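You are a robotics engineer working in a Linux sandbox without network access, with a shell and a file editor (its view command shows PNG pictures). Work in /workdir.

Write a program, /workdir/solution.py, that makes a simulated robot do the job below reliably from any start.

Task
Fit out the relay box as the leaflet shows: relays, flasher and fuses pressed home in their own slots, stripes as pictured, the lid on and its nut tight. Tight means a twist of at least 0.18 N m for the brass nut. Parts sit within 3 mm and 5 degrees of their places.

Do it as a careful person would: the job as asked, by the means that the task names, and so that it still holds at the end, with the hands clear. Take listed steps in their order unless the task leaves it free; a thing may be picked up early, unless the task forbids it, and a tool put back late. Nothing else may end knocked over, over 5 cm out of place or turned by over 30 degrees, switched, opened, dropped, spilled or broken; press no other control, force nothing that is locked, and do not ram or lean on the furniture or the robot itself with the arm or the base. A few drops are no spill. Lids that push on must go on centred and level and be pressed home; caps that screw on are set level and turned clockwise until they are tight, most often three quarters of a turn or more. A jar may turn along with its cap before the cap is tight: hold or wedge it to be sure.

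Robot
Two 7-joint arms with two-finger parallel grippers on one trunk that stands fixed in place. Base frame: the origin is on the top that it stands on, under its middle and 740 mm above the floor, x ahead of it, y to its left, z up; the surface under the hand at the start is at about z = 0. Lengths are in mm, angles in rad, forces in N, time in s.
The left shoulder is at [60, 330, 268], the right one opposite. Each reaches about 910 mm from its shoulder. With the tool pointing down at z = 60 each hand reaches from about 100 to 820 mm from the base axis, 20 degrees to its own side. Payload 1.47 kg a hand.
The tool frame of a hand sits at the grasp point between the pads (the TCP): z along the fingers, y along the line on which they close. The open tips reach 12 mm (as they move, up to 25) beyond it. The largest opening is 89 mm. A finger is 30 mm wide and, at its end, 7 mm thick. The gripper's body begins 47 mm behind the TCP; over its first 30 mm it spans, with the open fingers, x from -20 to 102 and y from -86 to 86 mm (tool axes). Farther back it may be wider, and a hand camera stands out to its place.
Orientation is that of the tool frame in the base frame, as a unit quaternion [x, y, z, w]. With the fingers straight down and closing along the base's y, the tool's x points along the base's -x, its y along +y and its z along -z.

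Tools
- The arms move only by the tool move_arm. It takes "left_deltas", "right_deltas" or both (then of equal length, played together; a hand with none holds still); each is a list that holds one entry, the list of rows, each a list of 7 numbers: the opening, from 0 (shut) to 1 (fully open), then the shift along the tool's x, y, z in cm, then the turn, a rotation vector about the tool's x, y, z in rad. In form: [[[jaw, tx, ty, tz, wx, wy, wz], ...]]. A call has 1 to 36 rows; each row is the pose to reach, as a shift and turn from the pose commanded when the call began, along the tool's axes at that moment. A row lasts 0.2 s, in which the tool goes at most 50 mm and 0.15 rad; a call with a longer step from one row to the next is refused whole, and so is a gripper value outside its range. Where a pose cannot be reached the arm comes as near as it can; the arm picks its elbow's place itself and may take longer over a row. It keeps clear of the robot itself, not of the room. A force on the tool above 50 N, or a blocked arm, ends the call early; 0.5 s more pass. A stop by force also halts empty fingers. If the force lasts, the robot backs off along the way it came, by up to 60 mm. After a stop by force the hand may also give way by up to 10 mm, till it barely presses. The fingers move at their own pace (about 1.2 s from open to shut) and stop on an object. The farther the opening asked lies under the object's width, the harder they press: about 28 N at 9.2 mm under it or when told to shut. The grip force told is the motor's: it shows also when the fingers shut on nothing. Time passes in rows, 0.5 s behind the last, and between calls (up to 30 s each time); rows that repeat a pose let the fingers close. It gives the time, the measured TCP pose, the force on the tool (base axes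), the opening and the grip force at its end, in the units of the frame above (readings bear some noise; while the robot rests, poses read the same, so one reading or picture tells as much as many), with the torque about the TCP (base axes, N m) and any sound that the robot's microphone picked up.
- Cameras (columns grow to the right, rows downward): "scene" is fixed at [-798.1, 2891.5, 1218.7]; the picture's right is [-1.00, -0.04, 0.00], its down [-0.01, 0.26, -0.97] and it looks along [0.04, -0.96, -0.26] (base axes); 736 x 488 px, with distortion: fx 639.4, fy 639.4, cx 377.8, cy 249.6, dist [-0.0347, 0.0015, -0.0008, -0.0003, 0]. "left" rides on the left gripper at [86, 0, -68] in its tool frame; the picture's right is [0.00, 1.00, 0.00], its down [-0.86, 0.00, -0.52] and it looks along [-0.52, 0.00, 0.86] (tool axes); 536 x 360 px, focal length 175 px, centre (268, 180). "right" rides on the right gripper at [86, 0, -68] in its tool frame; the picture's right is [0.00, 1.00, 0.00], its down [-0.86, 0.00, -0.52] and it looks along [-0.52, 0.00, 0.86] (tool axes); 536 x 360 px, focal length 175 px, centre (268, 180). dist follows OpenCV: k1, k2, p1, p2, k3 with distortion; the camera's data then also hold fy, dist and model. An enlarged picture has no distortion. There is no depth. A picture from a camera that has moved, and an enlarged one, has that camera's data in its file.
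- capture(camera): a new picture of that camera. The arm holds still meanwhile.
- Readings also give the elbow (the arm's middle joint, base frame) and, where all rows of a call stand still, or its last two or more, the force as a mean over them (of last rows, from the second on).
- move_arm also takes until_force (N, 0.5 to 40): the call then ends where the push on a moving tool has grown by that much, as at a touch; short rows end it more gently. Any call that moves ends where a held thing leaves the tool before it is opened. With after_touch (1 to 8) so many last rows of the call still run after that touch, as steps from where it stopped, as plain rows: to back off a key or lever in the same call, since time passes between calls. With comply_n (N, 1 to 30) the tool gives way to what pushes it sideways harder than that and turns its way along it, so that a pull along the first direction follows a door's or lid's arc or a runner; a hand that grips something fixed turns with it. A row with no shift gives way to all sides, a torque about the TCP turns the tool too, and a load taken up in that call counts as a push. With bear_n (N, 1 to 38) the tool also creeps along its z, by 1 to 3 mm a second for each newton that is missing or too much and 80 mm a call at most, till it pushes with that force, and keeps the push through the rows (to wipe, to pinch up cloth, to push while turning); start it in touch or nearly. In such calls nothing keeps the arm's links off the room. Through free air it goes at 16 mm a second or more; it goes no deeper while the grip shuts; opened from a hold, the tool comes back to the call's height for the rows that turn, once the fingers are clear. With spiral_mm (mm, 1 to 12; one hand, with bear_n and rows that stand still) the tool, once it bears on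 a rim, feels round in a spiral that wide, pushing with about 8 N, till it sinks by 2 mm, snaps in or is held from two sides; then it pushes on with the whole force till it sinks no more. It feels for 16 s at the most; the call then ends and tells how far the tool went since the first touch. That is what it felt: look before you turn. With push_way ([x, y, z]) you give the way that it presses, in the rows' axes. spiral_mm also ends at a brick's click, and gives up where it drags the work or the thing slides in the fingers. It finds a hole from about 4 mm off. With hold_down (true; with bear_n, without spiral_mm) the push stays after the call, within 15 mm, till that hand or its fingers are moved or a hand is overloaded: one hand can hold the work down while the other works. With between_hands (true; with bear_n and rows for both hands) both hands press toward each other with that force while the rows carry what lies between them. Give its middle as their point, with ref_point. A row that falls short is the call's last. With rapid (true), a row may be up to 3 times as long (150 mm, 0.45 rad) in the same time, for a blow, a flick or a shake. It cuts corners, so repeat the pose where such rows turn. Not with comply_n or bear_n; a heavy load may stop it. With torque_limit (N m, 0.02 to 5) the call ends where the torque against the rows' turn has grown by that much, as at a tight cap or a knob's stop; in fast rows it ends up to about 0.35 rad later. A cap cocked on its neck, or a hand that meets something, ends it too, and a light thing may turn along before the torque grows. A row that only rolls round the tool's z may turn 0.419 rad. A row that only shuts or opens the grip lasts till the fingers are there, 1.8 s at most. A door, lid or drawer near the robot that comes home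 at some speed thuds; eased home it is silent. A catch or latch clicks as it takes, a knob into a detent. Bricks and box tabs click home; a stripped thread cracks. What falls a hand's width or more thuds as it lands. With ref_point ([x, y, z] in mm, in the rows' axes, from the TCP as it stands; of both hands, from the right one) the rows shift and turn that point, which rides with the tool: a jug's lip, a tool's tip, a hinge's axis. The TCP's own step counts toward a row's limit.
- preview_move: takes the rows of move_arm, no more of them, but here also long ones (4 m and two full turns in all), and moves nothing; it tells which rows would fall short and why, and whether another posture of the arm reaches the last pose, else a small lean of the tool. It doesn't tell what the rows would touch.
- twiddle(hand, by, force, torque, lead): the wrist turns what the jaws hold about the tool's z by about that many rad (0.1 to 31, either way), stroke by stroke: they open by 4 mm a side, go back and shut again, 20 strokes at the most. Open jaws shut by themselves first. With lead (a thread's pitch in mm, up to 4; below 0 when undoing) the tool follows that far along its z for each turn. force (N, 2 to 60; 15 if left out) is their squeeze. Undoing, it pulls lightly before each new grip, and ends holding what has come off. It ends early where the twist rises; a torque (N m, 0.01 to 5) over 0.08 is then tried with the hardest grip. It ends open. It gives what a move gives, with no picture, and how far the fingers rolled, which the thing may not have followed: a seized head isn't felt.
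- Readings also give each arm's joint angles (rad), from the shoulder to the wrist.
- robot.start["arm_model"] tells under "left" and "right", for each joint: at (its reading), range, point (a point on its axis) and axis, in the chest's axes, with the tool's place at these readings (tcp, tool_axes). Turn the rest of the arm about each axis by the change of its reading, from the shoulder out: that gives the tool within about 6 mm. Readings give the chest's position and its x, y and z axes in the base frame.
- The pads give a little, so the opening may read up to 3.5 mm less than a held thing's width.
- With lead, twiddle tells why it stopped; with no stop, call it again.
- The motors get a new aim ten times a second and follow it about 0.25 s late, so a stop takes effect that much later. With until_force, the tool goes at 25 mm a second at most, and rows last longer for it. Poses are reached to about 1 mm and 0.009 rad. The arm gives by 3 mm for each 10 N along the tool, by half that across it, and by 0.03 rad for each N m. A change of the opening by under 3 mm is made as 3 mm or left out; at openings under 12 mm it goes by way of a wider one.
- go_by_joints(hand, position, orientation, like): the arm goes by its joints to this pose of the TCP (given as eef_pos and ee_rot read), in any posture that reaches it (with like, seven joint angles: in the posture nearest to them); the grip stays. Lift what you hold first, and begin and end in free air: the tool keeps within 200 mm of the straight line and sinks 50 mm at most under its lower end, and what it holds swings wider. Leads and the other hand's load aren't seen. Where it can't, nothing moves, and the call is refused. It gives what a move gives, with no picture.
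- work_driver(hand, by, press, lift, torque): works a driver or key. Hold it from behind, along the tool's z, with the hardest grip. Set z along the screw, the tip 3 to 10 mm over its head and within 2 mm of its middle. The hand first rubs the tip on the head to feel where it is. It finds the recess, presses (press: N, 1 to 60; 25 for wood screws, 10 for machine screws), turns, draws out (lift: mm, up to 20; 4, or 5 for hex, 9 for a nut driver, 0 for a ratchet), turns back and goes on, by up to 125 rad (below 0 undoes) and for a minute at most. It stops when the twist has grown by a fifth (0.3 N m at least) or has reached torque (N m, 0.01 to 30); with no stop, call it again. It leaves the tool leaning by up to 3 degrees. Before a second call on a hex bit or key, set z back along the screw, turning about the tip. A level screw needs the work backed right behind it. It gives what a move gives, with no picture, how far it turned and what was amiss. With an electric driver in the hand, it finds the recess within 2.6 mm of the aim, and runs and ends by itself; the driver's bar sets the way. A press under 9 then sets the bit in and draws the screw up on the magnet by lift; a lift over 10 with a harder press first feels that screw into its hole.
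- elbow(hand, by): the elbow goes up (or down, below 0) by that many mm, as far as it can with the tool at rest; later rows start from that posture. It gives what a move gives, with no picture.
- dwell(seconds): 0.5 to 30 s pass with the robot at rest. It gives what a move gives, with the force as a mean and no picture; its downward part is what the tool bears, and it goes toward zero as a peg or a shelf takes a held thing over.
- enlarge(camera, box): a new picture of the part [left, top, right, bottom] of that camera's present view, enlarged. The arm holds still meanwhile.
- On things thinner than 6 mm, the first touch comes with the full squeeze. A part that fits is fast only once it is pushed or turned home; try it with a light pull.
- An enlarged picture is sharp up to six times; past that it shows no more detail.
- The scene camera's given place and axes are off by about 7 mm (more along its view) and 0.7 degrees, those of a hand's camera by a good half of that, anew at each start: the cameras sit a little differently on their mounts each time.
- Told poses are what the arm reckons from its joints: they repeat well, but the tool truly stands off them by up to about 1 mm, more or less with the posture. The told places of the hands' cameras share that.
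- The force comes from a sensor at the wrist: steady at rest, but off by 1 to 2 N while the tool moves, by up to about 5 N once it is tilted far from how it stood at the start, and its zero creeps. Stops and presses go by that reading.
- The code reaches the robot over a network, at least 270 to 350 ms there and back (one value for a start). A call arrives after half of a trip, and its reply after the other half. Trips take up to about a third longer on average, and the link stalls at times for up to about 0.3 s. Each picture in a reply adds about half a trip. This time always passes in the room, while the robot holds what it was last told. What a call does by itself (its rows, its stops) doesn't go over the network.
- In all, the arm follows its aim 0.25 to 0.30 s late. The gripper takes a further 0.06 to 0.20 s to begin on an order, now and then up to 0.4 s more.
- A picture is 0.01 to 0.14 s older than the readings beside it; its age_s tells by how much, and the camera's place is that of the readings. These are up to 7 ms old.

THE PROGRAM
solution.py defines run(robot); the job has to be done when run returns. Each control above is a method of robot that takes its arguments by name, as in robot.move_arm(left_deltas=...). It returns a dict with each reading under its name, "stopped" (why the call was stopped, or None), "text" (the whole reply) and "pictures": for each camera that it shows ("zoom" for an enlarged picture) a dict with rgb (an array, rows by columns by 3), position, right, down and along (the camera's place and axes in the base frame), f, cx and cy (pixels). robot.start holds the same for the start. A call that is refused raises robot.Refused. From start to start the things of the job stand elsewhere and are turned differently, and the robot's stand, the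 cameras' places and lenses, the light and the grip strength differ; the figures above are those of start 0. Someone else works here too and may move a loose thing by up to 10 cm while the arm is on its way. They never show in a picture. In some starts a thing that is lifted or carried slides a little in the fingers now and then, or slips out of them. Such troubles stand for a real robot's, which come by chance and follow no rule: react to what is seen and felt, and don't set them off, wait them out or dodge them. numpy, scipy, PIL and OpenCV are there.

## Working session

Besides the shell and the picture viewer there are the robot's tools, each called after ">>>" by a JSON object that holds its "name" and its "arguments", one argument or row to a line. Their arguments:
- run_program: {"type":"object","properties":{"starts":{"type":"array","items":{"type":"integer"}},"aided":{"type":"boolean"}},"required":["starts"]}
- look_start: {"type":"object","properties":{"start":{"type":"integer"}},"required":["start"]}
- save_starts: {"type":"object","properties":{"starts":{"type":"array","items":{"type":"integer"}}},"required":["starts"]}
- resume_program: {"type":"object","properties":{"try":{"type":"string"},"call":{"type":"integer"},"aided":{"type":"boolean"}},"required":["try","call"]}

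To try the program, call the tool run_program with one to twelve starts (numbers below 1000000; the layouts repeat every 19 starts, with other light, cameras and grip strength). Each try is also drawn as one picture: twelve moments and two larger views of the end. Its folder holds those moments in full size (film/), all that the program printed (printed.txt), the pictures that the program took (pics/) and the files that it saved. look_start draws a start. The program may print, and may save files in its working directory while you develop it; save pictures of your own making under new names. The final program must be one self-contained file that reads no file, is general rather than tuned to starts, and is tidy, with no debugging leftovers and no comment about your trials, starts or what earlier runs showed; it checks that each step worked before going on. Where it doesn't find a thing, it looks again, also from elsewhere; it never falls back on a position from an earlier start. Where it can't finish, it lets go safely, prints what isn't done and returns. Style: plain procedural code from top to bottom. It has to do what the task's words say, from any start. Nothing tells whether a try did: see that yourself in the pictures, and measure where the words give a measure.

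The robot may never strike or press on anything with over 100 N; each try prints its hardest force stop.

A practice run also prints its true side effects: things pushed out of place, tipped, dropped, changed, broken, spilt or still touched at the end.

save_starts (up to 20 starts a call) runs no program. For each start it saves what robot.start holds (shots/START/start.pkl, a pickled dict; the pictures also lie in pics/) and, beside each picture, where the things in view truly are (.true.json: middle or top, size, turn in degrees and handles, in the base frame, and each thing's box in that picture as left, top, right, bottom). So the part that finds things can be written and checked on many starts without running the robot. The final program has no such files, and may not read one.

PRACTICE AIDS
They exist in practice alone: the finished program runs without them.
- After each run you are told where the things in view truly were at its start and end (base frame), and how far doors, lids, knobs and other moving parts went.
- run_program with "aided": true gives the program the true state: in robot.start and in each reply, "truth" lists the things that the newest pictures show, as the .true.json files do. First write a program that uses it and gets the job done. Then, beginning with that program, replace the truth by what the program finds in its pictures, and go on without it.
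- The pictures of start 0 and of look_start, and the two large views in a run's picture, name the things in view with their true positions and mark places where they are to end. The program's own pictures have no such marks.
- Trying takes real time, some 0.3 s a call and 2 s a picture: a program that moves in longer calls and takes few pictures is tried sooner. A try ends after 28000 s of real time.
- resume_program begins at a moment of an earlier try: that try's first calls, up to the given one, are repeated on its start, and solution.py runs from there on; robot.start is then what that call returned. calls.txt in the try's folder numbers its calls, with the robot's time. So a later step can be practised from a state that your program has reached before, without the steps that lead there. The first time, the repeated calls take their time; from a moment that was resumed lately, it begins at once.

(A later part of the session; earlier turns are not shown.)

```bash
cd /workdir && cat dev/p7_plan.py
```

```text
# ---------------------------------------------------------------- choosing grips
# A grip is the tool's pose in the part's frame.  Choices are weighed by costs.

GAPS = (1.5, 2.5, 4.5)


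def tightness(room):
    return 5 * np.exp(-np.maximum(room, -5) / 1.2)


def hold_at(shape, yaw, bite, opening):
    return shift(z=shape["height"] - bite + tip_depth(opening)) @ down((0, 0, 0), yaw)


def holds(shape):
    """The grips in which a part can be fitted: cost, grip and width."""
    for bite in shape["bites"]:
        for yaw in shape["holds"]:
            across = 2 * shape["half"][(yaw // 90 + 1) % 2]
            yield 0.2 * (shape["bites"][0] - bite), hold_at(shape, yaw, bite, across), across


def taking(hold, across):
    """The room that a hand needs to take a part from the other in this hold."""
    return placed(hold, gripper(across + 15) + gripper(across)[:4])


def seatings(hand, shape, grip, across, seat):
    """The turns of its seat into which a part so held can go, each after its cost."""
    seats = [seat @ turn("z", twin) for twin in shape["twins"]]
    tools = [S["box"] @ T @ grip for T in seats]
    room = clearance(gripper(across + 5), tools, obstacles())
    return sorted(((0.3 * tightness(gap) + effort(hand, tool), T)
                   for gap, tool, T in zip(room, tools, seats)), key=lambda way: way[0])


def laid(shape, grip, rest):
    """The part at rest on z = 0, or tipped a little if that spares the tool a steep lean."""
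    tool = rest @ grip
    tip = np.radians(np.clip(lean(tool) - 42, 0, 27))
    T = pose(spin(unit(np.cross(tool[:3, 2], (0, 0, -1))) * tip)) @ rest
    return shift(z=-corners(placed(T, shape["blocks"]))[:, 2].min()) @ T


def cramping(points):
    """A cost for the arm's refusal to take its tool close to the pedestals or the mast."""
    inside = np.maximum(112 - off_pedestals(points), 80 - norm(points[..., :2], axis=-1))
    return inside.clip(0) / 2


def pick_costs(part, grips, blocks):
    """Fingers may come nearer to what the part lies on than to what stands beside it.

    Grips that have failed before are tried again only late.
    """
    tools = part["T"] @ grips
    points, raised, firm = tools[:, :3, 3], shift(z=2.3) @ tools, firm_things()
    floor, racks, rest = firm[:2], firm[2:4], firm[4:]
    costs = (sum(tightness(clearance(blocks, raised, each)) for each in (floor, racks, rest))
             + 0.6 * tightness(clearance(blocks, raised, loose_things(but=part)))
             + tightness(clearance(blocks, grips, part["shape"]["blocks"]))
             + (lean(tools[0]) / 40) ** 2 + cramping(points))
    for missed in S["missed"]:
        alike = (norm(points - missed[:3, 3], axis=1) < 10) & (
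            np.abs(tools[:, :3, 1] @ missed[:3, 1]) > 0.9)
        costs += alike * np.where(tools[:, :3, 2] @ missed[:3, 2] > 0.98, 2.5, 0.5)
    return costs


def onward_costs(shape, grips, across):
    """The costs of passing a part so held to the other hand, and of setting it down.

    If it cannot be laid in a better way, it can still be taken to a better place.
    """
    fingers = gripper(across)[:-4]
    passing = np.min([1 + cost + tightness(clearance(fingers, grips, taking(hold, wide)))
                      for cost, hold, wide in holds(shape) if hold[1, 0] < 0.01], axis=0)
    laying = np.full(len(grips), 7.0)
    for rest in shape["layings"]:
        tools = laid(shape, grips[0], rest) @ grips
        if lean(tools[0]) < 53:
            room = clearance(fingers, shift(z=2.3) @ tools, [TABLE])
            laying = np.minimum(laying, 2.5 + tightness(room) + (lean(tools[0]) / 80) ** 2)
    return passing, laying


def other_grips(part):
    """The best grip for each pinch and slant: cost, grip, width, gap and what follows it."""
    for pinch in part["shape"]["pinches"]:
        for slant in range(0, 360, 15):
            D, across = pinch["T"] @ turn("y", slant), pinch["width"]
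            if lean(part["T"] @ D) > 48:
                continue
            x, _, z = (pinch["spots"] @ turn("y", slant)[:3, :3]).T
            places = grid(span(24, 2), z.min() + pinch["cover"] + np.arange(0, 9, 0.75))
            spare = np.minimum(15 - np.abs(x - places[:, :1]), places[:, 1:] - z).max(1)
            spare -= pinch["cover"] - 1e-6
            grips = np.array([D @ shift(u, 0, depth - tip_depth(across)) for u, depth in places])
            pads = gripper(across + 3)[:2]
            keep = ((spare >= 0) & (clearance(pads, part["T"] @ grips, fixtures()[:2]) > -2)
                    & (clearance(pads, grips, part["shape"]["blocks"]) > 0.9))
            if not keep.any():
                continue
            grips, spare = grips[keep], spare[keep]
            picking = np.array([pick_costs(part, grips, gripper(across + 2 * gap)[:-4])
                                for gap in GAPS])
            keep = picking.min(0) < 12
            if not keep.any():
                continue
            grips, spare, picking = grips[keep], spare[keep], picking[:, keep]
            onward = np.array(onward_costs(part["shape"], grips, across))
            costs = picking.min(0) + onward.min(0) + 0.6 * np.exp(-spare / 2) + pinch["cost"]
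            k = costs.argmin()
            for flip in (0, 180):
                yield (costs[k] - picking[:, k].min(), grips[k] @ turn("z", flip), across,
                       GAPS[picking[:, k].argmin()], ("pass", "lay")[onward[:, k].argmin()])


def weighed(part, seat, grips):
    """Plans to pick the part up in these grips, with either hand, the best first."""
    plans = []
    for cost, grip, across, gap, then in grips:
        tool = part["T"] @ grip
        cost += pick_costs(part, grip[None], gripper(across + 2 * gap))[0]
        for rank, hand in enumerate(hands_for(tool[:3, 3])):
            total = cost + 1.2 * rank + effort(hand, tool)
            if then == "fit":
                total += seatings(hand, part["shape"], grip, across, seat)[0][0]
            plans.append({"cost": total, "hand": hand, "grip": grip, "width": across, "gap": gap,
                          "then": then})
    return sorted(plans, key=lambda plan: plan["cost"])


def pick_plans(part, seat):
    """Plans to pick a part up; those in which it can be fitted at once come first, if good."""
    direct = weighed(part, seat, [(cost, grip, across, gap, "fit")
                                  for cost, grip, across in holds(part["shape"]) for gap in GAPS
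                                  if lean(part["T"] @ grip) < 58])
    yield from (plan for plan in direct[:8] if plan["cost"] < 2.5)
    yield from sorted(direct + weighed(part, seat, other_grips(part)),
                      key=lambda plan: plan["cost"])[:60]


def easiest(part, seat):
    """The part itself or, if it is hemmed in, a neighbour that is better moved away first."""
    def cost(part):
        return next(pick_plans(part, seat), {"cost": 99})["cost"]

    if cost(part) < 6.5:
        return part
    near = [each for each in S["loose"] if norm(place_of(each) - place_of(part)) < 55]
    return min(near, key=lambda each: cost(each) + 2.5 * (each is not part))


def nudges(part):
    """Ways to push a part into the open with shut fingers: cost, first pose, and the shift."""
    centre, fingers = place_of(part), gripper(0)
    body, around = blocks_of([part]), obstacles(but=part)
    floors = sorted({floor_under(centre + (dx, dy, 0)) for dx, dy in grid((-15, 15), (-15, 15))})
    for way, distance in grid(range(0, 360, 15), (25, 50)):
        ahead = turn("z", way)[:3, 0]
        steps = np.array([shift(*ahead * step) for step in np.arange(0, distance + 5, 5)])
        if clearance(body, shift(z=2.5) @ steps[1:], around).min() < -1:
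            continue
        end = centre + ahead * distance
        gain = (min(20, clearance(body, steps[-1:], around[2:])[0]) / 8
                + (min(200, off_pedestals(end)) + min(130, norm(end[:2]))) / 15)
        for tilt, yaw, floor in grid((-25, 0, 25), range(0, 360, 90), floors):
            tool = turn("z", way) @ turn("y", tilt) @ down((0, 0, 0), yaw)
            height = floor + 3.2 - corners(placed(tool, fingers))[:, 2].min()
            tools = [shift(*ahead * step) @ shift(*centre[:2], height) @ tool
                     for step in np.arange(-130, 0, 1.5)]
            gaps = clearance(fingers, tools, body)
            first = tools[np.argmax(gaps < 3.5) - 1]
            room = clearance(fingers, shift(z=2.3) @ steps @ first, around).min()
            if room > 1 and gaps.min() < -1.5:
                yield (tightness(room) + abs(tilt) / 50 + floor / 10 + cramping(first[:3, 3])
                       - gain, first, steps[-1])


def meetings(giver, grip, hold):
    """Poses for a part to change hands in, with each tool leaning in from its own side."""
    half = np.arccos(np.clip(grip[:3, 2] @ hold[:3, 2], -1, 1)) / 2
    across = np.sin(half) * side_of(giver)
    R = Rotation.align_vectors([(0, -across, -np.cos(half)), (0, across, -np.cos(half)), (0, 0, 1)],
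                               [grip[:3, 2], hold[:3, 2], grip[:3, 0]], [1, 1, 0.01])[0]
    x, y = max(S["box"][0, 3] - 110, 215), S["box"][1, 3]
    for cost, place in ((0, (x, y, 150)), (0.6, (x + 50, y, 210))):
        for yaw in span(40, 20):
            yield cost + abs(yaw) / 100, shift(*place) @ turn("z", yaw) @ pose(R.as_matrix())
```

```bash
cd /workdir && cat dev/p8_work.py
```

```text
# ---------------------------------------------------------------- handling parts

def lower(hand, distance, **options):
    return move(hand, shift(z=-distance) @ S["aim"][hand], **options)


def creep(hand, T, last, touch):
    """Goes gently toward T, very slowly over the last mm; tells whether it touched something."""
    near = shift(*last * unit((S["aim"][hand] - T)[:3, 3])) @ T
    return not play(hand, line(S["aim"][hand], near, step=3.3) + line(near, T, step=1.7),
                    until_force=touch)


def reach_in(hand, T):
    """Tells whether the open fingers got to T, or very nearly."""
    touched = creep(hand, T, 10, 6)
    short = norm((tcp(hand) - T)[:3, 3])
    if touched:
        advance(hand, -0.7)
    return short < 2.5


def grip_part(hand, across):
    return -4.5 < set_jaws(hand, 0) - across < 3


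def let_go(hand, gap):
    held, S["held"][hand] = S["held"][hand], None
    set_jaws(hand, min(FULL_OPENING, held["width"] + 2 * gap))


def held_pose(hand):
    return tcp(hand) @ inv(S["held"][hand]["grip"])


def deck_in(view, hand):
    """The box as one view has it past what the hand holds, or None if it doesn't show well."""
    view = dict(view, hide=screens() + placed(held_pose(hand), S["held"][hand]["shape"]["solid"]))
    box, eye = S["boxes"][view["hand"]], camera(view)
    ray = (box - eye)[:3, 3]
    steps = span(2 + norm(ray) / 45, 1)
    offset = (slid([view], DECK, box, grid(steps, steps, [0]), 1)[1] - box)[:3, 3]
    box = about(eye[:3, 3], pose(spin(np.cross(ray, offset) / (ray @ ray)))) @ box
    box, score = refine([view], DECK, box, (1.5, 1.5, 1.5, 0.25, 0.25, 0.25), eye, 50)
    return box if score > 0.5 else None


def measure_grip(hand):
    """Looks with both cameras how the part sits in the fingers, where it may have slid or swung.

    The two views are tied together by the deck.  Gives the box, as this hand sees it, and the
    hand's view of the part.
    """
    held, tool, T = S["held"][hand], tcp(hand), held_pose(hand)
    shape, centre = held["shape"], middle(held["shape"], T)
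    spot = apply(S["box"], np.clip(apply(inv(S["box"]), centre), (-25, -70, 0), (25, 70, 0)))
    box = deck_in(look(hand, spot, 70), hand)
    box = S["boxes"][hand] if box is None else box
    views = [look(hand, centre, 22 + max(shape["half"]))]
    aside = look(other(hand), (centre + S["box"][:3, 3]) / 2, 110)
    seen = deck_in(aside, hand)
    if seen is not None:
        views.append(dict(aside, told=box @ inv(seen) @ aside["told"]))
    least = sum(outline(view, shape, T)[4].sum() for view in views)
    axes = pose(tool[:3, :3], centre)
    offsets = grid(span(10, 1), [0], span(12, 1)) @ tool[:3, :3].T
    swung = [slid(views, shape, about(centre, pose(spin(tool[:3, 1] * angle))) @ T, offsets)
             for angle in np.radians(span(40, 5))]
    fits = [refine(views, shape, guess, (3, 0.7, 3, 1, 5, 1), axes, least)
            for guess in best(swung, 3)]
    T, score = refine(views, shape, T, (2, 0.5, 1.5, 0.5, 1, 0.5), axes, least)
    T, score = max([(T, score + 0.07)] + fits, key=lambda fit: fit[1])
    if score * min(1, 0.6 + paint_share(views, held["kind"], T)) < 0.4:
        raise Trouble("the %s does not sit properly in the fingers" % held["kind"])
    held["grip"] = inv(T) @ tool
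    return box, views[0]


def pick_up(part, seat):
    """Picks a measured part up in the best way that is open; gives that plan, if there is one."""
    for plan in pick_plans(part, seat):
        hand, opening = plan["hand"], plan["width"] + 2 * plan["gap"]
        tool = part["T"] @ plan["grip"]
        out = shift(z=20) @ tool @ shift(z=-30)
        park(other(hand))
        path = plan["cost"] < 16 and route(hand, tool @ shift(z=-55), opening, then=[
            tool, shift(z=20) @ tool, out, shift(z=max(0, 145 - out[2, 3])) @ out])
        if path:
            break
    else:
        return None
    follow(hand, path, opening)
    shape, spread = part["shape"], (2, 2, 0.2, 0.2, 0.2, 2)
    view = look(hand, place_of(part), 25 + max(shape["half"]))
    T, score = refine([view], shape, part["T"], spread)
    if score < 0.35 or norm(middle(shape, T) - place_of(part)) > 4:
        S["missed"].append(tool)
        raise Trouble("the %s is not where it was" % part["kind"])
    part["T"] = refine(part["views"] + [view, view], shape, T, spread)[0]
    if not (reach_in(hand, part["T"] @ plan["grip"]) and grip_part(hand, plan["width"])):
        S["missed"].append(tool)
        set_jaws(hand, opening)
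        raise Trouble("the fingers missed the %s" % part["kind"])
    forget(part)
    S["held"][hand] = dict(part, grip=inv(part["T"]) @ tcp(hand), width=plan["width"])
    if not (lower(hand, -20, step=7) and advance(hand, -30)):
        leave(part, held_pose(hand))
        let_go(hand, plan["gap"])
        raise Trouble("the %s is caught on something" % part["kind"])
    return plan


def nudge(part):
    """Pushes a part to where it may be easier to pick up; tells whether there was a way to."""
    ways = [(cost + effort(hand, first, push @ first) + 1.2 * rank, hand, first, push)
            for cost, first, push in nudges(part)
            for rank, hand in enumerate(hands_for(place_of(part)))]
    for _, hand, first, push in sorted(ways, key=lambda way: way[0])[:40]:
        park(other(hand))
        path = route(hand, first @ shift(z=-55), 0,
                     then=[first, push @ first, push @ first @ shift(z=-55)])
        if path:
            follow(hand, path, 0)
            if reach_in(hand, first):
                creep(hand, push @ first, 1, 8)
                forget(part)
                leave(part, shift(*(tcp(hand) - first)[:2, 3]) @ part["T"])
            S["missed"].clear()
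            advance(hand, -55, step=15)
            return True
    return False


def free_spots(part):
    """Spots on the board, each after a cost for being cramped, doubtful or tried before."""
    spots = apply(S["box"], grid(np.arange(-140, 71, 30), span(330, 30),
                                 [BOARD_HEIGHT - DECK_HEIGHT]))
    spots = spots[off_pedestals(spots) > 220]
    rooms = clearance(round_solid(28 + max(part["shape"]["half"]), 0, 30),
                      [shift(*spot) for spot in spots], obstacles()[2:])
    shunned = S["used"] + [place_of(hint) for hint in S["hints"]]
    return [(1.5 * (norm((shunned - spot)[:, :2], axis=1) < 60).sum() - min(room, 10) / 7, spot)
            for room, spot in zip(rooms, spots)]


def set_down(hand):
    """Leaves the held part on a free spot of the board."""
    held = S["held"][hand]
    shape, grip = held["shape"], held["grip"]
    blocks, around = hand_blocks(hand), obstacles()[2:] + PEDESTALS
    as_held = pose((down((0, 0, 0)) @ inv(grip))[:3, :3])
    S["used"].append(held["T"][:3, 3])
    places = [(cost, shift(*spot) @ turn("z", yaw))
              for cost, spot in free_spots(held) for yaw in range(0, 360, 60)]
    ways = []
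    for rest in [*shape["layings"], as_held]:
        T = laid(shape, grip, rest)
        floor = clearance(gripper(held["width"])[:-4], [T @ grip], [TABLE])[0]
        if lean(T @ grip) < 58 and floor > -2.5 or rest is as_held:
            tools = [place @ T @ grip for _, place in places]
            rooms = clearance(blocks, tools, around).clip(max=30)
            ways += [(cost + 5 * (rest is as_held) + lean(tool) / 60 - room / 10
                      + effort(hand, tool) + norm((tool - tcp(hand))[:2, 3]) / 400, tool)
                     for (cost, _), tool, room in zip(places, tools, rooms) if room > 8]
    for _, tool in sorted(ways, key=lambda way: way[0])[:90:3]:
        path = route(hand, shift(z=45) @ tool, then=[tool])
        if path:
            break
    else:
        park(hand)
        raise Trouble("there is no room to set the %s down" % held["kind"])
    S["used"].append(tool[:3, 3])
    follow(hand, path)
    creep(hand, shift(z=-9) @ tool, 14, 4)
    if (tcp(hand) - tool)[2, 3] > 14:
        raise Trouble("the %s met something on its way down" % held["kind"])
    lower(hand, -0.7)
    leave(held, held_pose(hand))
    let_go(hand, 4)
    advance(hand, -50)


def hand_over(giver, seat):
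    """Passes the held part to the other hand, which takes it so that it can be fitted."""
    taker, held = other(giver), S["held"][giver]
    shape, fingers, ways = held["shape"], gripper(held["width"]), []
    for cost, hold, across in holds(shape):
        cost += tightness(clearance(fingers, [held["grip"]], taking(hold, across))[0])
        cost += seatings(taker, shape, hold, across, seat)[0][0]
        ways += [(cost + more + effort(giver, T @ held["grip"]) + effort(taker, T @ hold),
                  T, hold, across) for more, T in meetings(giver, held["grip"], hold)]
    for cost, T, hold, across in sorted(ways, key=lambda way: way[0])[:12]:
        if cost < 9 and travel(giver, [T @ held["grip"]]):
            first, T = measure_grip(giver)[1], held_pose(giver)
            room = clearance(fingers, [held["grip"]], taking(hold, across))[0]
            path = room > -0.5 and route(taker, T @ hold @ shift(z=-85), across + 15)
            if path and not shortfall(taker, path + line(path[-1], T @ hold @ shift(z=-25))):
                follow(taker, path, across + 15)
                break
    else:
        raise Trouble("the hands cannot pass the %s" % held["kind"])
    advance(taker, 50)
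    second = look(taker, middle(shape, T), 22 + max(shape["half"]))
    T = refine([first, second, second], shape, T, (1.5, 1.5, 1.5, 1, 1, 1))[0]
    if not (reach_in(taker, T @ hold) and grip_part(taker, across)):
        set_jaws(taker, across + 15)
        advance(taker, -85)
        raise Trouble("the %s hand missed the %s" % (taker, held["kind"]))
    S["held"][taker] = dict(held, grip=inv(T) @ tcp(taker), width=across)
    let_go(giver, 8)
    advance(giver, -85)
    park(giver)
    return taker


def fetch(kind, seat):
    """Gets a part of this kind into a hand, held ready for its seat; gives that hand."""
    for _ in range(7):
        for hand in HANDS:
            park(hand)
        part = find(kind)
        chosen = easiest(part, seat)
        misses = sum(norm(tool[:3, 3] - place_of(chosen)) < 45 for tool in S["missed"])
        if misses > 1 and nudge(chosen):
            continue
        plan = pick_up(chosen, seat)
        if not plan:
            if not nudge(chosen):
                forget(chosen)
                raise Trouble("there is no way to get at the %s" % chosen["kind"])
        elif chosen is part and plan["then"] == "fit":
            return plan["hand"]
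        elif chosen is part and plan["then"] == "pass":
            return hand_over(plan["hand"], seat)
        else:
            set_down(plan["hand"])
    raise Trouble("the %s cannot be taken the right way up" % kind)


# ---------------------------------------------------------------- fitting parts

def approach(hand, seat, height):
    """Takes the held part to a height over its seat; gives the turn of the seat that it chose."""
    held = S["held"][hand]
    park(other(hand))
    for _ in range(2):
        for _, turned in seatings(hand, held["shape"], held["grip"], held["width"], seat)[:4]:
            tool = S["boxes"][hand] @ turned @ held["grip"]
            path = route(hand, shift(z=height) @ tool, then=[tool])
            if path:
                follow(hand, path)
                return turned
        park(hand)
    raise Trouble("the %s hand cannot reach the seat" % hand)


def hover(hand, seat, height):
    """Lines the held part up at a height over its seat, by sight; gives the seat's pose."""
    held = S["held"][hand]
    seat = approach(hand, seat, height + held["shape"]["pins"] + 14)
    for _ in range(5):
        T = measure_grip(hand)[0] @ seat
        goal = shift(z=height) @ T @ held["grip"]
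        room = clearance(gripper(held["width"]), [T @ held["grip"]], obstacles())[0]
        if lean(goal) > 30 or room < 0:
            raise Trouble("the %s is held too badly to be fitted" % held["kind"])
        if norm((goal - tcp(hand))[:3, 3]) < 1.5:
            break
        over = line(S["aim"][hand], shift(z=max(0, (tcp(hand) - goal)[2, 3])) @ goal, step=5)
        if not play(hand, over + line(over[-1], goal, step=5), until_force=8):
            raise Trouble("the %s met something over its seat" % held["kind"])
    return T


def press(hand, limit):
    """Pushes straight down, giving way sideways, until a snap or until the force is at the limit.

    Gives the tool's pose under that push, and eases off.
    """
    tare, snaps = force(hand), S["snaps"]
    lower(hand, 35, step=2.2, until_force=5)
    aim = S["aim"][hand]
    for _ in range(20):
        load = force(hand) - tare
        if load[2] > limit - 1.5 or S["snaps"] > snaps:
            break
        aim = shift(*np.clip(0.25 * load[:2], -1.5, 1.5),
                    -np.clip((limit - load[2]) / 3, 0.8, 4)) @ aim
        if not play(hand, [aim]):
            break
        S["aim"][hand] = aim
    pressed = tcp(hand)
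    play(hand, [pressed])
    return pressed


def insert(hand, seat, entry, push):
    """Puts the held part into or onto its seat, which it first meets entry mm above home."""
    held = S["held"][hand]
    for _ in range(3):
        T = hover(hand, seat, entry + 7)
        move(hand, shift(z=entry + 3) @ T @ held["grip"])
        for feeling in (False, True):
            if feeling:
                play(hand, [S["aim"][hand]] * 3, bear_n=min(push, 12), spiral_mm=3)
            snaps = S["snaps"]
            if (inv(T) @ press(hand, min(push, 12)) @ inv(held["grip"]))[2, 3] < entry - 2.8:
                if push > 12 and S["snaps"] == snaps:
                    press(hand, push)
                let_go(hand, 2.5)
                S["fitted"].append(dict(held, T=S["box"] @ seat, hand=hand))
                return T
        lower(hand, -15)
    raise Trouble("the %s does not go in" % held["kind"])


def feel_top(hand, shape, T, push, spots=((0, 0),)):
    """Presses on a part's top with shut fingers; gives how high it stands above the pose T."""
    yaw = min(shape["holds"], key=lambda yaw: abs(wrapped(
        heading(T @ down((0, 0, 0), yaw)) - heading(tcp(hand)))))
    heights = []
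    for spot in spots:
        tool = T @ shift(*spot) @ hold_at(shape, yaw, 0, 0)
        lower(hand, (tcp(hand) - tool)[2, 3] - 24)
        move(hand, shift(z=24) @ tool)
        set_jaws(hand, 0)
        lower(hand, 10)
        heights.append((press(hand, push) - tool)[2, 3])
    lower(hand, -30)
    return max(heights)


def fit_plug(kind, seat):
    hand = fetch(kind, seat)
    shape, snaps = KINDS[kind][0], S["snaps"]
    T = insert(hand, seat, shape["pins"], 32)
    for push in (44, 47, 48.5):
        height = feel_top(hand, shape, T, 14 if S["snaps"] > snaps else push)
        if -3 < height < (2.7 if S["snaps"] > snaps else 2):
            return
        snaps = S["snaps"]
    leave(S["fitted"].pop(), T)
    raise Trouble("the %s is not home" % kind)


def fit_lid(kind, seat):
    hand = fetch(kind, seat)
    T = insert(hand, seat, STUD_LENGTH - seat[2, 3], 25)
    for push in (30, 44, 48):
        if -3 < feel_top(hand, LID, T, push, ((0, 25), (0, -25))) < 2:
            return
    leave(S["fitted"].pop(), T)
    raise Trouble("the lid is not home")


def fit_nut(kind, seat):
    hand = fetch(kind, seat)
    T = insert(hand, seat, STUD_LENGTH - seat[2, 3], 8)
    for _ in range(8):
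        set_jaws(hand, 36)
        move(hand, shift(*T[:3, 3]) @ hold_at(NUT, heading(tcp(hand)) + 180, 8.5, 27), step=10)
        reply = call("twiddle", hand=hand, by=20, force=20, torque=NUT_TORQUE, lead=1)
        S["aim"][hand], S["opening"][hand] = tcp(hand), jaw_gap(hand)
        if "torque asked for" in (reply["stopped"] or ""):
            if feel_top(hand, NUT, T, 6) < 2:
                return
            break
    leave(S["fitted"].pop(), T)
    raise Trouble("the nut is not tight")


def recover():
    """Draws both hands back and empties them; unsure sightings may be what stood in the way."""
    for part in S["loose"]:
        if part["merit"] < 0.7 and part["shape"] is not LID:
            doubt(part)
    for hand in sorted(HANDS, key=lambda hand: bool(S["held"][hand])):
        if S["held"][hand]:
            lower(hand, -35, step=10)
            set_down(hand)
        elif tcp(hand)[2, 3] < 200:
            advance(hand, -50)


def clear_hands():
    recover()
    for hand in HANDS:
        park(hand)


def persist(name, step, *arguments):
    """Carries a step out, starting it afresh when something goes wrong."""
    S.update(missed=[], used=[], searches=0)
    for attempt in range(10):
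        try:
            if attempt:
                recover()
            return step(*arguments)
        except Trouble as trouble:
            print("While %s, %s." % (name, trouble))
    raise Trouble("%s went wrong every time" % name)


def run(robot):
    steps = [(fit_plug, kind, seat) for kind, seat in PLUGS]
    steps += [(fit_lid, "lid", LID_SEAT), (fit_nut, "nut", NUT_SEAT)]
    try:
        begin(robot)
        while steps:
            step, kind, seat = steps[0]
            persist("fitting the " + kind, step, kind, seat)
            steps.pop(0)
    except Trouble as trouble:
        print("Stopped, as %s. Not done: %s." % (trouble, ", ".join(step[1] for step in steps)))
    try:
        if S["boxes"]:
            persist("clearing the hands", clear_hands)
    except Trouble as trouble:
        print("The hands are not clear, as %s." % trouble)
    if not steps:
        print("The relay box is fitted out.")
```

```bash
cd /workdir && cat dev/p2_models.py; cat dev/debug.py
```

```text
# ---------------------------------------------------------------- shapes
# An edge sample is a row: point, direction, the normals of its two faces, the way to its
# brighter side (if known), its weight, whether it lies on a smoothly curved face, and the
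# radius to which it is rounded.  A block is a pair of a pose and half sizes.

def edge(a, b, n1, n2, brighter=(0, 0, 0), weight=1.0, smooth=0, radius=0.0):
    a, b = np.array(a, float), np.array(b, float)
    length = norm(b - a)
    count = int(np.clip(round(length / 2.5), 1, 16))
    used = max(0.3, 1 - (1.6 + radius) / length)
    centre = (a + b) / 2 - radius * np.add(n1, n2)
    return [[*(centre + (b - a) * used * ((k + 0.5) / count - 0.5)), *unit(b - a),
             *n1, *n2, *brighter, weight, smooth, radius] for k in range(count)]


def sides(polygon):
    """Ends and outward normal of each side of an anticlockwise polygon."""
    points = np.c_[polygon, np.zeros(len(polygon))]
    return [(a, b, unit(np.cross(b - a, (0, 0, 1))))
            for a, b in zip(points, np.roll(points, -1, 0))]


def cuboid(length, width, height, radius):
    up, rows, walls = np.array([0.0, 0, 1]), [], sides(oblong(0, 0, length, width))
    for (a, b, n), (_, _, before) in zip(walls, walls[-1:] + walls):
        rows += edge(a, b, n, -up, radius=radius)
        rows += edge(a + height * up, b + height * up, n, up, radius=radius)
        rows += edge(a, a + height * up, n, before, radius=radius)
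    return rows


def lathe(profile, count=30):
    """A round body from its profile: radius and height, from the bottom outward and up."""
    points = np.insert(np.array(profile, float), 1, 0, axis=1)
    normals = unit(np.cross((0, 1, 0), np.diff(points, axis=0)))
    step, rows = turn("z", 360 / count), []
    for corner, below, above in zip(points[1:], normals, normals[1:]):
        rows += edge(corner - (0, 0.5, 0), corner + (0, 0.5, 0), below, above,
                     weight=corner[0] / 13)
    for a, b, n in zip(points, points[1:], normals):
        if b[2] - a[2] > 2.5:
            beside = [apply(turn("z", side * 180 / count), n) for side in (-1, 1)]
            rows += edge(a, b, *beside, smooth=1)
    return [row for k in range(count) for row in moved(np.linalg.matrix_power(step, k), rows)]


def mark(polygon, z, shade, weight=1.0, face=1):
    """A flat mark; shade is 1 if it is brighter than its ground, -1 if darker, 0 if either."""
    up = np.array([0.0, 0, 1])
    return [row for a, b, n in sides(polygon)
            for row in edge(a + z * up, b + z * up, face * up, face * up, -shade * n, weight)]


def oblong(x, y, length, width):
    return np.array([(-1, -1), (1, -1), (1, 1), (-1, 1)]) * (length / 2, width / 2) + (x, y)


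def circle(radius, count=32):
    angles = np.arange(count) * 2 * np.pi / count
    return radius * np.c_[np.cos(angles), np.sin(angles)]


def moved(T, rows):
    rows = np.array(rows, float)
    rows[:, :15] = (rows[:, :15].reshape(-1, 3) @ T[:3, :3].T).reshape(-1, 15)
    rows[:, :3] += T[:3, 3]
    return list(rows)


def block(x, y, z):
    """A block from its ranges along the three axes."""
    ranges = np.sort(np.array([x, y, z], float), axis=1)
    return shift(*ranges.mean(1)), (ranges[:, 1] - ranges[:, 0]) / 2


def placed(T, blocks):
    return [(T @ B, half) for B, half in blocks]


# The box's frame: origin on the deck at the stud, x toward the relays.
DECK_HEIGHT, STUD_LENGTH, BOARD_HEIGHT = 58.0, 68.0, 12.0
RELAY_SEATS = [shift(29, 46 * (1.5 - k)) for k in range(4)]
FUSE_SEATS = [shift(-22, 29 * (2.5 - k)) for k in range(6)]
LID_SEAT, NUT_SEAT = shift(z=43), shift(z=53)
RELAY_PINS = [(8.5, 0, 1), (0, 8.5, 0), (0, -8.5, 0), (-8.5, 0, 0)]
FLASHER_PINS = [(8, 0, 1), (-3, 8, 0), (-3, -8, 0)]


def deck_shape():
    marks = []
    for seat in FUSE_SEATS:
        x, y = seat[:2, 3]
        marks += [(oblong(x, y, 27.1, 3.9), -1), (oblong(x - 25, y, 11.2, 24.2), 1)]
    for seat, pins in zip(RELAY_SEATS, [RELAY_PINS] * 3 + [FLASHER_PINS]):
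        x, y = seat[:2, 3]
        marks.append((oblong(x + 19, y, 4.2, 22.2), 1) if pins is RELAY_PINS
                     else (oblong(x + 19, y, 4.2, 12), -1))
        marks += [(oblong(x + dx, y + dy, *((3.9, 9.1) if across else (9.1, 3.9))), -1)
                  for dx, dy, across in pins]
    rows = mark(oblong(0, 0, 108, 188), 0, 1, 0.5)
    drawing = np.zeros((4 * 106, 4 * 182), "f4")
    for polygon, shade in marks:
        rows += mark(polygon, 0, shade, 1 if shade > 0 else 0.6)
        pixels = (polygon[:, ::-1] + (91, 53)) * 4
        cv2.fillConvexPoly(drawing, pixels.round().astype(int), 0.4 if shade > 0 else -1)
    return {"edges": np.array(rows), "solid": [block((-3, 3), (-3, 3), (0, STUD_LENGTH))],
            "drawing": drawing}


def blade(width, length):
    """A flat blade that hangs from the origin, in the x-z plane."""
    w = width / 2
    polygon = [(-w, 0), (-w, 1.8 - length), (1.5 - w, -length), (w - 1.5, -length),
               (w, 1.8 - length), (w, 0)]
    rows = [row for a, b, _ in sides(polygon)[:-1]
            for row in edge(a, b, (0, 0, 1), (0, 0, -1))]
    return moved(turn("x", 90), rows)


def round_solid(radius, low, high):
    B, half = block((-0.92 * radius, 0.92 * radius), (-0.38 * radius, 0.38 * radius), (low, high))
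    return [(turn("z", angle) @ B, half) for angle in (0, 45, 90, 135)]


def make_pinch(T, width, cover, along_x=0.0, along_z=0.0, cost=0.0):
    """A way to grip: across the y of T, with the pads reaching cover mm all round a spot."""
    spots = grid(np.linspace(-along_x, along_x, 5), [0], np.linspace(-along_z, along_z, 9))
    return {"T": T, "width": width, "cover": cover, "spots": spots, "cost": cost}


def round_pinches(z, width, cover, along_z):
    return [make_pinch(shift(z=z) @ turn("z", angle), width, cover, 0, along_z)
            for angle in range(0, 180, 30)]


# A part's frame has its origin in the middle of the face that it is seated on, and the box's
# axes once it is home.  Its rests are the ways in which it can lie, each with the turn about
# the vertical after which it looks the same; its twins are the turns that leave it unchanged.
# To be fitted it is held from above, as deep as one of its "bites", at one of its "holds".
# Where it has to be set down for a better grip, it is left in one of its "layings".
UPRIGHT, INVERTED, LYING = np.eye(4), turn("x", 180), turn("x", 90)


def fuse_shape():
    rows = cuboid(29.2, 8.7, 21.6, 0.8)
    for x in (-8.1, 8.1):
        rows += moved(shift(x), blade(8.2, 12.7))
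    body = block((-14.6, 14.6), (-4.45, 4.45), (0, 21.6))
    return {"edges": np.array(rows), "half": (14.6, 4.45), "height": 21.6, "pins": 12.7,
            "solid": [body], "blocks": [body, block((-12.2, 12.2), (-0.5, 0.5), (-12.7, 0))],
            "rests": [(UPRIGHT, 180), (INVERTED, 180), (turn("y", 90), 360)]
            + [(turn("x", tilt), 360) for tilt in (55, 90, 125)]
            + [(turn("y", roll) @ LYING, 360) for roll in (-30, 30)],
            "twins": (0, 180), "holds": (0, 180), "bites": (11, 8.5), "round": False,
            "pinches": [make_pinch(shift(z=10.8), 8.7, 4, 10, 6.5),
                        make_pinch(shift(z=10.8) @ turn("z", 90), 29.2, 3.3, 0.8, 7.3),
                        make_pinch(shift(z=4.45) @ LYING, 34.3, 2.8),
                        make_pinch(shift(z=-6.5) @ turn("z", 90), 24.4, 2.8, 0, 1.5, cost=2)],
            "layings": [LYING, turn("x", -90)]}


def plug_shape(rows, half, height, pins, solid, step):
    for x, y, across in pins:
        rows += moved(shift(x, y) @ turn("z", 90 * across), blade(6.3, 11.3))
    centre = shift(z=height / 2)
    pinches = (round_pinches(height / 2, 2 * half, 5, 11) if step < 90 else
               [make_pinch(centre @ turn("z", angle), 2 * half, 5, 8, 8) for angle in (0, 90)])
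    lying = [LYING @ turn("z", roll) for roll in range(0, 360, step)]
    return {"edges": np.array(rows), "half": (half, half), "height": height, "pins": 11.0,
            "solid": solid, "blocks": solid + [block((-11.7, 9), (-9, 9), (-11, 0))],
            "rests": [(rest, 360) for rest in (UPRIGHT, INVERTED, *lying)],
            "twins": (0,), "holds": range(0, 360, step), "bites": (12, 9.5), "round": step < 90,
            "pinches": pinches, "layings": lying}


def relay_shape():
    rows = cuboid(27.8, 27.8, 26.1, 1.3) + mark(oblong(10, 0, 4.3, 22.2), 26.1, 1, 2)
    return plug_shape(rows, 14, 26, RELAY_PINS, [block((-14, 14), (-14, 14), (0, 26))], 90)


def flasher_shape():
    rows = lathe([(0, 0), (14.85, 0), (14.7, 29.8), (13, 32), (0, 32)])
    rows += mark(oblong(8, 0, 4, 12), 32, -1, 3)
    return plug_shape(rows, 14.8, 32, FLASHER_PINS, round_solid(14.8, 0, 32), 45)


def nut_shape():
    rows = lathe([(0, 0), (7.2, 0), (7.2, 5), (13.3, 5), (13.3, 14.2), (12.9, 15), (0, 15)])
    rows += mark(circle(3.9, 16), 15, 0) + mark(circle(3.9, 16), 0, 0, face=-1)
    solid = round_solid(13.3, 5, 15) + round_solid(7.2, 0, 5)
    return {"edges": np.array(rows), "half": (13.3, 13.3), "height": 15.0, "pins": 0.0,
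            "solid": solid, "blocks": solid,
            "rests": [(UPRIGHT, 1), (INVERTED, 1)]
            + [(turn("x", tilt), 360) for tilt in (30, 60, 90, 120, 150)],
            "twins": range(0, 360, 30), "holds": range(0, 360, 30), "bites": (12.5, 10, 7.5),
            "pinches": round_pinches(10, 26.6, 3, 2) + round_pinches(2, 14.4, 1.5, 0.5)
            + [make_pinch(shift(z=7.5) @ LYING, 15, 4, 3, 3, cost=2)],
            "round": True, "layings": [UPRIGHT]}


def lid_shape():
    """The lid is told by its handle; the clear cover hangs 52 mm below that."""
    rows = moved(shift(z=-4), cuboid(40, 79.4, 14, 2.5)) + mark(circle(3.9, 16), 10, 0, 2)
    handle = block((-20, 20), (-40, 40), (0, 10))
    return {"edges": np.array(rows), "half": (20, 40), "height": 10.0, "pins": 52.0,
            "solid": [handle], "blocks": [handle, block((-59, 59), (-99, 99), (-52, 0))],
            "rests": [(UPRIGHT, 180)] + [(turn(axis, tilt), 360) for axis in "xy"
                                         for tilt in (25, 45)],
            "twins": (0, 180), "holds": (90, 270), "bites": (8.5, 6), "round": False,
            "pinches": [], "layings": [UPRIGHT]}


def leaflet_shape():
    """The leaflet's leaning face, from the middle of its foot."""
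    face = turn("y", -70)
    return {"edges": np.array(moved(face, mark(oblong(141, 0, 282, 420), 0, 0))), "solid": [],
            "blocks": placed(face, [block((0, 282), (-210, 210), (-60, 0))])}


DECK, FUSE, RELAY, FLASHER = deck_shape(), fuse_shape(), relay_shape(), flasher_shape()
NUT, LID, LEAFLET = nut_shape(), lid_shape(), leaflet_shape()

# What the box stands on and is made of, in its own frame.
BOARD = block((-170, 100), (-370, 370), (-58, -46))
RACKS = [block((-135, -85), (130, 350), (-46, -28)), block((-10, 40), (132, 350), (-46, -28))]
HOUSING = [block((-67, 67), (-115, 115), (-46, -32)), block((-59, 59), (-99, 99), (-32, -6)),
           block((-8, 8), (-115, 115), (-32, -14)), block((-54, 54), (-94, 94), (-6, 0))]
# Where the bench's other things stand, off the ends of the board.
CLUTTER = [block((-200, -5), (413, 560), (-58, 2)), block((-200, 135), (-560, -409), (-58, 2))]
TABLE = block((-2000, 2000), (-2000, 2000), (-100, 0))
UNSEEN = block((-2000, 2000), (-2000, 2000), (0, 70))
PEDESTALS = [*placed(shift(60, 330), round_solid(65, 0, 270)),
             *placed(shift(60, -330), round_solid(65, 0, 270)),
             *round_solid(45, 0, 50), block((-90, 15), (-15, 15), (0, 900))]

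# Each kind of part: its shape and its paint, as hue, hue tolerance, least and most
# saturation, and least and most brightness (the deck's is 1).
KINDS = {"black relay": (RELAY, (0, 999, -1, 0.6, -1, 0.42)),
         "purple relay": (RELAY, (321, 20, 0.2, 2, 0.3, 2)),
         "flasher": (FLASHER, (0, 999, -1, 0.13, 0.9, 2)),
         "green fuse": (FUSE, (130, 12, 0.33, 2, 0.45, 2)),
         "orange fuse": (FUSE, (21, 8, 0.3, 2, 0.6, 2)),
         "yellow fuse": (FUSE, (54, 9, 0.25, 2, 0.6, 2)),
         "blue fuse": (FUSE, (222, 14, 0.42, 2, 0.62, 2)),
         "red fuse": (FUSE, (-2, 11, 0.3, 2, 0.55, 2)),
         "lid": (LID, (0, 999, -1, 0.1, 0.25, 0.62)),
         "nut": (NUT, (41, 6.5, 0.55, 2, 0.25, 2))}
# How brass looks where it mirrors the light.
GLARE = (0, 999, -1, 0.47, 1.33, 9)

# The leaflet's steps, with the seats counted from its left.
PLUGS = [*zip(["black relay", "black relay", "purple relay", "flasher"], RELAY_SEATS),
         *zip(["green fuse", "orange fuse", "yellow fuse", "blue fuse", "yellow fuse", "red fuse"],
              FUSE_SEATS)]

NUT_TORQUE = 0.27


# ======== development hooks
import pickle, time, traceback
np.set_printoptions(precision=2, suppress=True, linewidth=200)
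LOG = []
def note(*a):
    with open('notes.txt', 'a') as f: print('[%.0f #%d]' % (S['reading']['time_s'], S.get('n', 0)), *a, file=f)
def brief(T):
    return '%s %s' % (np.round(T[:3, 3], 1), np.round(Rotation.from_matrix(T[:3, :3]).as_rotvec(degrees=True), 1))
def toolstr(T):
    return '%s l%.0f c%.0f' % (np.round(T[:3, 3], 1), lean(T), np.degrees(np.arctan2(-T[1, 0], -T[0, 0])))
def slim(part):
    return part and {k: v for k, v in part.items() if k not in ('views', 'shape')}
def state():
    d = {k: S.get(k) for k in ('mount_error', 'white', 'box', 'boxes', 'leaflet', 'missed', 'aim', 'opening')}
    d.update(hints=[slim(p) for p in S['hints']], loose=[slim(p) for p in S['loose']], fitted=[slim(p) for p in S['fitted']], held={h: slim(p) for h, p in S['held'].items()},
             reading={k: v for k, v in S['reading'].items() if k not in ('pictures', 'truth', 'arm_model')})
    return pickle.dumps(d)
_call = call
def call(control, **a):
    S['n'] = S.get('n', 0) + 1
    r = _call(control, **a)
    if r.get('truth'): S['truth_now'] = r['truth']
    extra = [l for l in r['text'].split('\n') if l and not l.startswith(('left_', 'right_', 'chest', 'time_s', 'left joints', 'right joints', 'head pan'))]
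    opts = {k: v for k, v in a.items() if not k.endswith('deltas')}
    hand = a.get('hand') or a.get('camera') or ('left' if 'left_deltas' in a else 'right')
    if control in ('enlarge', 'capture'):
        p = dict(r['pictures']['zoom' if control == 'enlarge' else hand])
        p.update(name=[f.name for f in traceback.extract_stack() if f.name[0] != '<'][-3], hand=hand, tcp={h: tcp(h) for h in HANDS}, width={h: jaw_gap(h) for h in HANDS}, truth=r.get('truth'), n=S['n'], state=state())
        with open('log.pkl', 'ab') as f: pickle.dump(p, f)
        LOG.append(0); note('pic', len(LOG) - 1, hand[0], p['name'])
    elif control == 'preview_move':
        if 'every row is in reach' not in r:
            row = a[hand + '_deltas'][0]; note('preview', hand[0], len(row), toolstr(S['aim'][hand] @ small(np.r_[np.array(row[-1][1:4]) * 10, row[-1][4:]])), *extra)
    else:
        note(control if control != 'move_arm' else 'mv%d' % len(a[hand + '_deltas'][0]), hand[0], toolstr(tcp(hand)), 'F', r[hand + '_force'], 'w', jaw_gap(hand), 'g', r[hand + '_gripper_force'], 'q', *np.round(r[hand + '_joint angles'], 1), opts or '', *extra)
    return r
def hook(name, before=None, after=None):
    inner = globals()[name]
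    def wrapper(*a, **k):
        t = time.process_time(); kept = before(*a, **k) if before else None
        try: r = inner(*a, **k)
        except Trouble as e:
            if not getattr(e, 'noted', 0): e.noted = 1; note('*TROUBLE in', name, e)
            raise
        if after: after(r, kept, time.process_time() - t, *a, **k)
        return r
    wrapper.__code__ = wrapper.__code__.replace(co_name='<hook>')
    globals()[name] = wrapper
def partstr(p): return '%s %s z%s m%.2f' % (p['kind'], np.round(place_of(p)), np.round(p['T'][:3, 2], 2), p['merit'])
hook('persist', lambda name, step, *a: note('*STEP', name))
hook('locate', None, lambda r, k, t, *a: note('locate', partstr(r), '%.1fs' % t))
hook('examine', None, lambda r, k, t, kind, p: note('*examine', kind, np.round(p), '->', r and partstr(r), '%.1fs' % t))
hook('survey', None, lambda r, k, t, h, st, kinds: note('*survey', h, st, '%.1fs' % t, '\n    ' + '\n    '.join(partstr(p) for p in S['loose'] if p['kind'] in kinds), '\n    hints', [(p['kind'], *np.round(place_of(p)).astype(int).tolist()) for p in S['hints'] if p['kind'] in kinds]))
hook('calibrate', None, lambda r, k, t, h, *a: note('*calibrate', h, brief(r), brief(S['mount_error'][h])))
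hook('find_leaflet', None, lambda r, *a: note('*leaflet', brief(r[0]), r[1]))
hook('find_box', None, lambda r, *a: note('*box', brief(r)))
hook('pick_up', None, lambda r, k, t, part, seat: note('*no way', part['kind'], '%.0fs' % t) if not r else note('*picked', part['kind'], r['hand'][0], r['then'], 'cost %.1f w%.0f gap%.1f' % (r['cost'], r['width'], r['gap']), toolstr(part['T'] @ r['grip'])))
def truemid(h):
    c = middle(S['held'][h]['shape'], held_pose(h)); T = held_pose(h); c = apply(T, (0, 0, (S['held'][h]['shape']['height'] - S['held'][h]['shape']['pins']) / 2))
    return [np.round(tcp(h)[:3, :3].T @ (t['centre'] - c), 1) for t in S.get('truth_now', []) if norm(t['centre'] - c) < 16][:1]
hook('press', None, lambda r, k, t, h, lim: S['held'][h] and note('pressed', lim, 'height %.1f' % ((r @ inv(S['held'][h]['grip']))[2, 3] - 58)))
hook('measure_grip', lambda h: S['held'][h]['grip'].copy(), lambda r, G, t, h: note('grip', 'err', *truemid(h), 'mid', apply(inv(S['held'][h]['grip']), middle(S['held'][h]['shape'], np.eye(4))) - apply(inv(G), middle(S['held'][h]['shape'], np.eye(4))), 'rot', np.degrees(rotvec(inv(S['held'][h]['grip']) @ G)), 'score', np.round(S.get('scores', [])[-4:], 2)))
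hook('deck_in', None, lambda r, k, t, v, h: note('deck', v['hand'][0], None if r is None else brief(inv(S['boxes'][v['hand']]) @ r), '%.2f' % S['scores'][-1]))
hook('refine', None, lambda r, *a, **k: S.setdefault('scores', []).append(r[1]))
hook('hover', None, lambda r, k, t, h, seat, height: note('hover', brief(inv(S['boxes'][h] @ seat) @ r), 'deck %.2f' % S['scores'][-1]))
hook('nudge', None, lambda r, k, t, part: note('*nudge', partstr(part), r, partstr(S['loose'][-1]), '%.0fs' % t))
hook('feel_top', None, lambda r, *a: note('*top %.1f' % r, 'snaps', S['snaps']))
hook('insert', None, lambda r, *a: note('*inserted', 'snaps', S['snaps']))
for _n in ('travel', 'fit_plug', 'fit_lid', 'fit_nut', 'recover', 'hand_over', 'set_down', 'park'): hook(_n)
_run = run
def run(robot):
    try:
        _run(robot)
    except Exception:
        note('*CRASH', traceback.format_exc()); print(traceback.format_exc()[-500:])
    finally:
        import resource; note('*END', resource.getrusage(0).ru_maxrss // 1000, 'MB', 'cpu %.0f' % time.process_time())
```

```bash
cd /workdir && grep -n '\*' runs/023_start48/notes.txt | sed -e 's/  */ /g' | cut -c1-150 | awk -F: '$1>1060 && $1<1300' | head -70; cat dev/off.py
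```

```text
1065:[1510 #856] *examine nut [305. 263. 66.] -> None 11.3s
1077:[1526 #861] *examine nut [315. 264. 39.] -> None 10.9s
1085:[1541 #869] *survey left ((-40, 290, 300), 90, 15) 15.2s 
1097:[1569 #879] *survey right ((-40, 290, 300), 90, 15) 0.3s 
1115:[1582 #886] *examine nut [316. 283. 42.] -> None 15.4s
1125:[1603 #891] *examine nut [180. 282. 42.] -> None 9.3s
1137:[1616 #896] *examine nut [313. 245. 42.] -> None 11.0s
1146:[1631 #901] *examine nut [295. 314. 42.] -> None 6.5s
1157:[1642 #906] *examine nut [295. 368. 42.] -> None 10.5s
1173:[1658 #911] *examine nut [313. 196. 42.] -> None 16.9s
1183:[1681 #916] *examine nut [207. 317. 39.] -> None 8.4s
1193:[1696 #921] *examine nut [207. 209. 38.] -> None 8.8s
1201:[1709 #929] *survey left ((-110, 170, 300), 170, 15) 5.6s 
1213:[1727 #940] *survey right ((-110, 170, 300), 170, 15) 1.8s 
1224:[1742 #947] *examine nut [202. 196. 42.] -> None 5.2s
1237:[1752 #952] *examine nut [311. 337. 40.] -> None 11.6s
1245:[1770 #960] *survey left ((20, 120, 260), 45, 25) 8.8s 
1258:[1796 #972] *survey right ((20, 120, 260), 45, 25) 2.6s 
1274:[1815 #980] *examine nut [295. 213. 42.] -> None 9.2s
1283:[1838 #988] *examine nut [ 85. -165. 8.] -> nut [ 84. -165. 8.] z[ 0. -0. 1.] m0.79 3.1s
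1290:[1882 #995] *picked nut r lay cost 2.9 w27 gap4.5 [ 81.7 -166.6 31.1] l15 c27
import sys,pickle,time,glob;sys.path.insert(0,'/workdir/dev')
from rect import load,rect,gam
for f in sorted(glob.glob('/workdir/dev/p[0-9]_*.py')): exec(open(f).read())
np.set_printoptions(precision=2, suppress=True, linewidth=170)
def brief(T): return '%s %s' % (np.round(T[:3, 3], 1), np.round(Rotation.from_matrix(T[:3, :3]).as_rotvec(degrees=True), 1))
def draw(view,shape,T,sc=1.5,col=(0,255,0),g=1):
    im=cv2.resize(gam(view['rgb'],g)[...,::-1],None,fx=sc,fy=sc,interpolation=cv2.INTER_CUBIC).copy()
    for sh,TT in (zip(shape,T) if isinstance(shape,list) else [(shape,T)]):
        for u in outline(view,sh,TT)[1]: cv2.circle(im,tuple(np.rint(((u+.5)*sc-.5)*8).astype(int)),8,col,-1,cv2.LINE_AA,3)
    return im
def crop(view,shape,T,half=28,size=400,g=.7,dots=True):
    M=inv(camera(view));c=apply(T,(0,0,(shape['height']-shape['pins']*(shape is not LID))/2));u=project(view,M,c);sc=size/2/(half*view['f']/apply(M,c)[2])
    A=np.array([[sc,0,size/2-sc*u[0]],[0,sc,size/2-sc*u[1]]])
    im=cv2.warpAffine(gam(view['rgb'],g)[...,::-1].copy(),A,(size,size),flags=cv2.INTER_CUBIC)
    if dots:
        for p in outline(view,shape,T)[1]: cv2.circle(im,tuple(np.rint((A@[*p,1])*8).astype(int)),8,(0,255,0),-1,cv2.LINE_AA,3)
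    return im
def sheet(ims,cols=3):
    ims=list(ims)
    while len(ims)%cols: ims.append(ims[0]*0)
    cv2.imwrite('/workdir/v/a.png',np.vstack([np.hstack(ims[i:i+cols]) for i in range(0,len(ims),cols)]))
def views_of(run):
    L=load(run)
    V=[dict(make_view(p,p['hand']),name=p['name'],truth=p['truth'],tcp=p['tcp'],width=p['width'],state=p.get('state')) for p in L]
    for v in V: v['hide']=[b for h in HANDS for b in placed(v['tcp'][h],gripper(v['width'][h])[:-4])]
    return V
def restore(v): S.update(pickle.loads(v['state']))
def setup(run,quiet=False):
    S['mount_error']={h:np.eye(4) for h in HANDS};S['white']={}
    V=views_of(run)
    c=[t for p in V for t in p['truth'] if t['name']=='relay box'][0]['centre']
    for h in HANDS:
        t=time.time()
        B=calibrate(h,[v for v in V if v['hand']==h and v['name'][:4] in ('deck','surv')],shift(c[0],c[1],58))
        X=S['mount_error'][h]
        if not quiet: print(run,h,X[:3,3],np.degrees(rotvec(X)),'box',B[:3,3]-[c[0],c[1],58],round(heading(B),2),round(time.time()-t,1))
    return V,B
def restore(v):
    S.update(pickle.loads(v['state']))
    for p in S['loose']+S['fitted']+[h for h in S['held'].values() if h]: p['shape']=KINDS[p['kind']][0]; p['views']=[]
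    S.setdefault('arms',pickle.load(open('/workdir/shots/0/start.pkl','rb'))['arm_model'])
def views(run):
    V=views_of(run)
    for v in V:
        restore(v)
        if v['hand'] in S['boxes']: v['hide']+=fixtures()
        for p in S['fitted']: v['hide']+=placed(p['T'],p['shape']['solid'])
    return V
def partstr(p): return '%s %s z%s m%.2f' % (p['kind'], np.round(place_of(p)), np.round(p['T'][:3, 2], 2), p['merit'])
```

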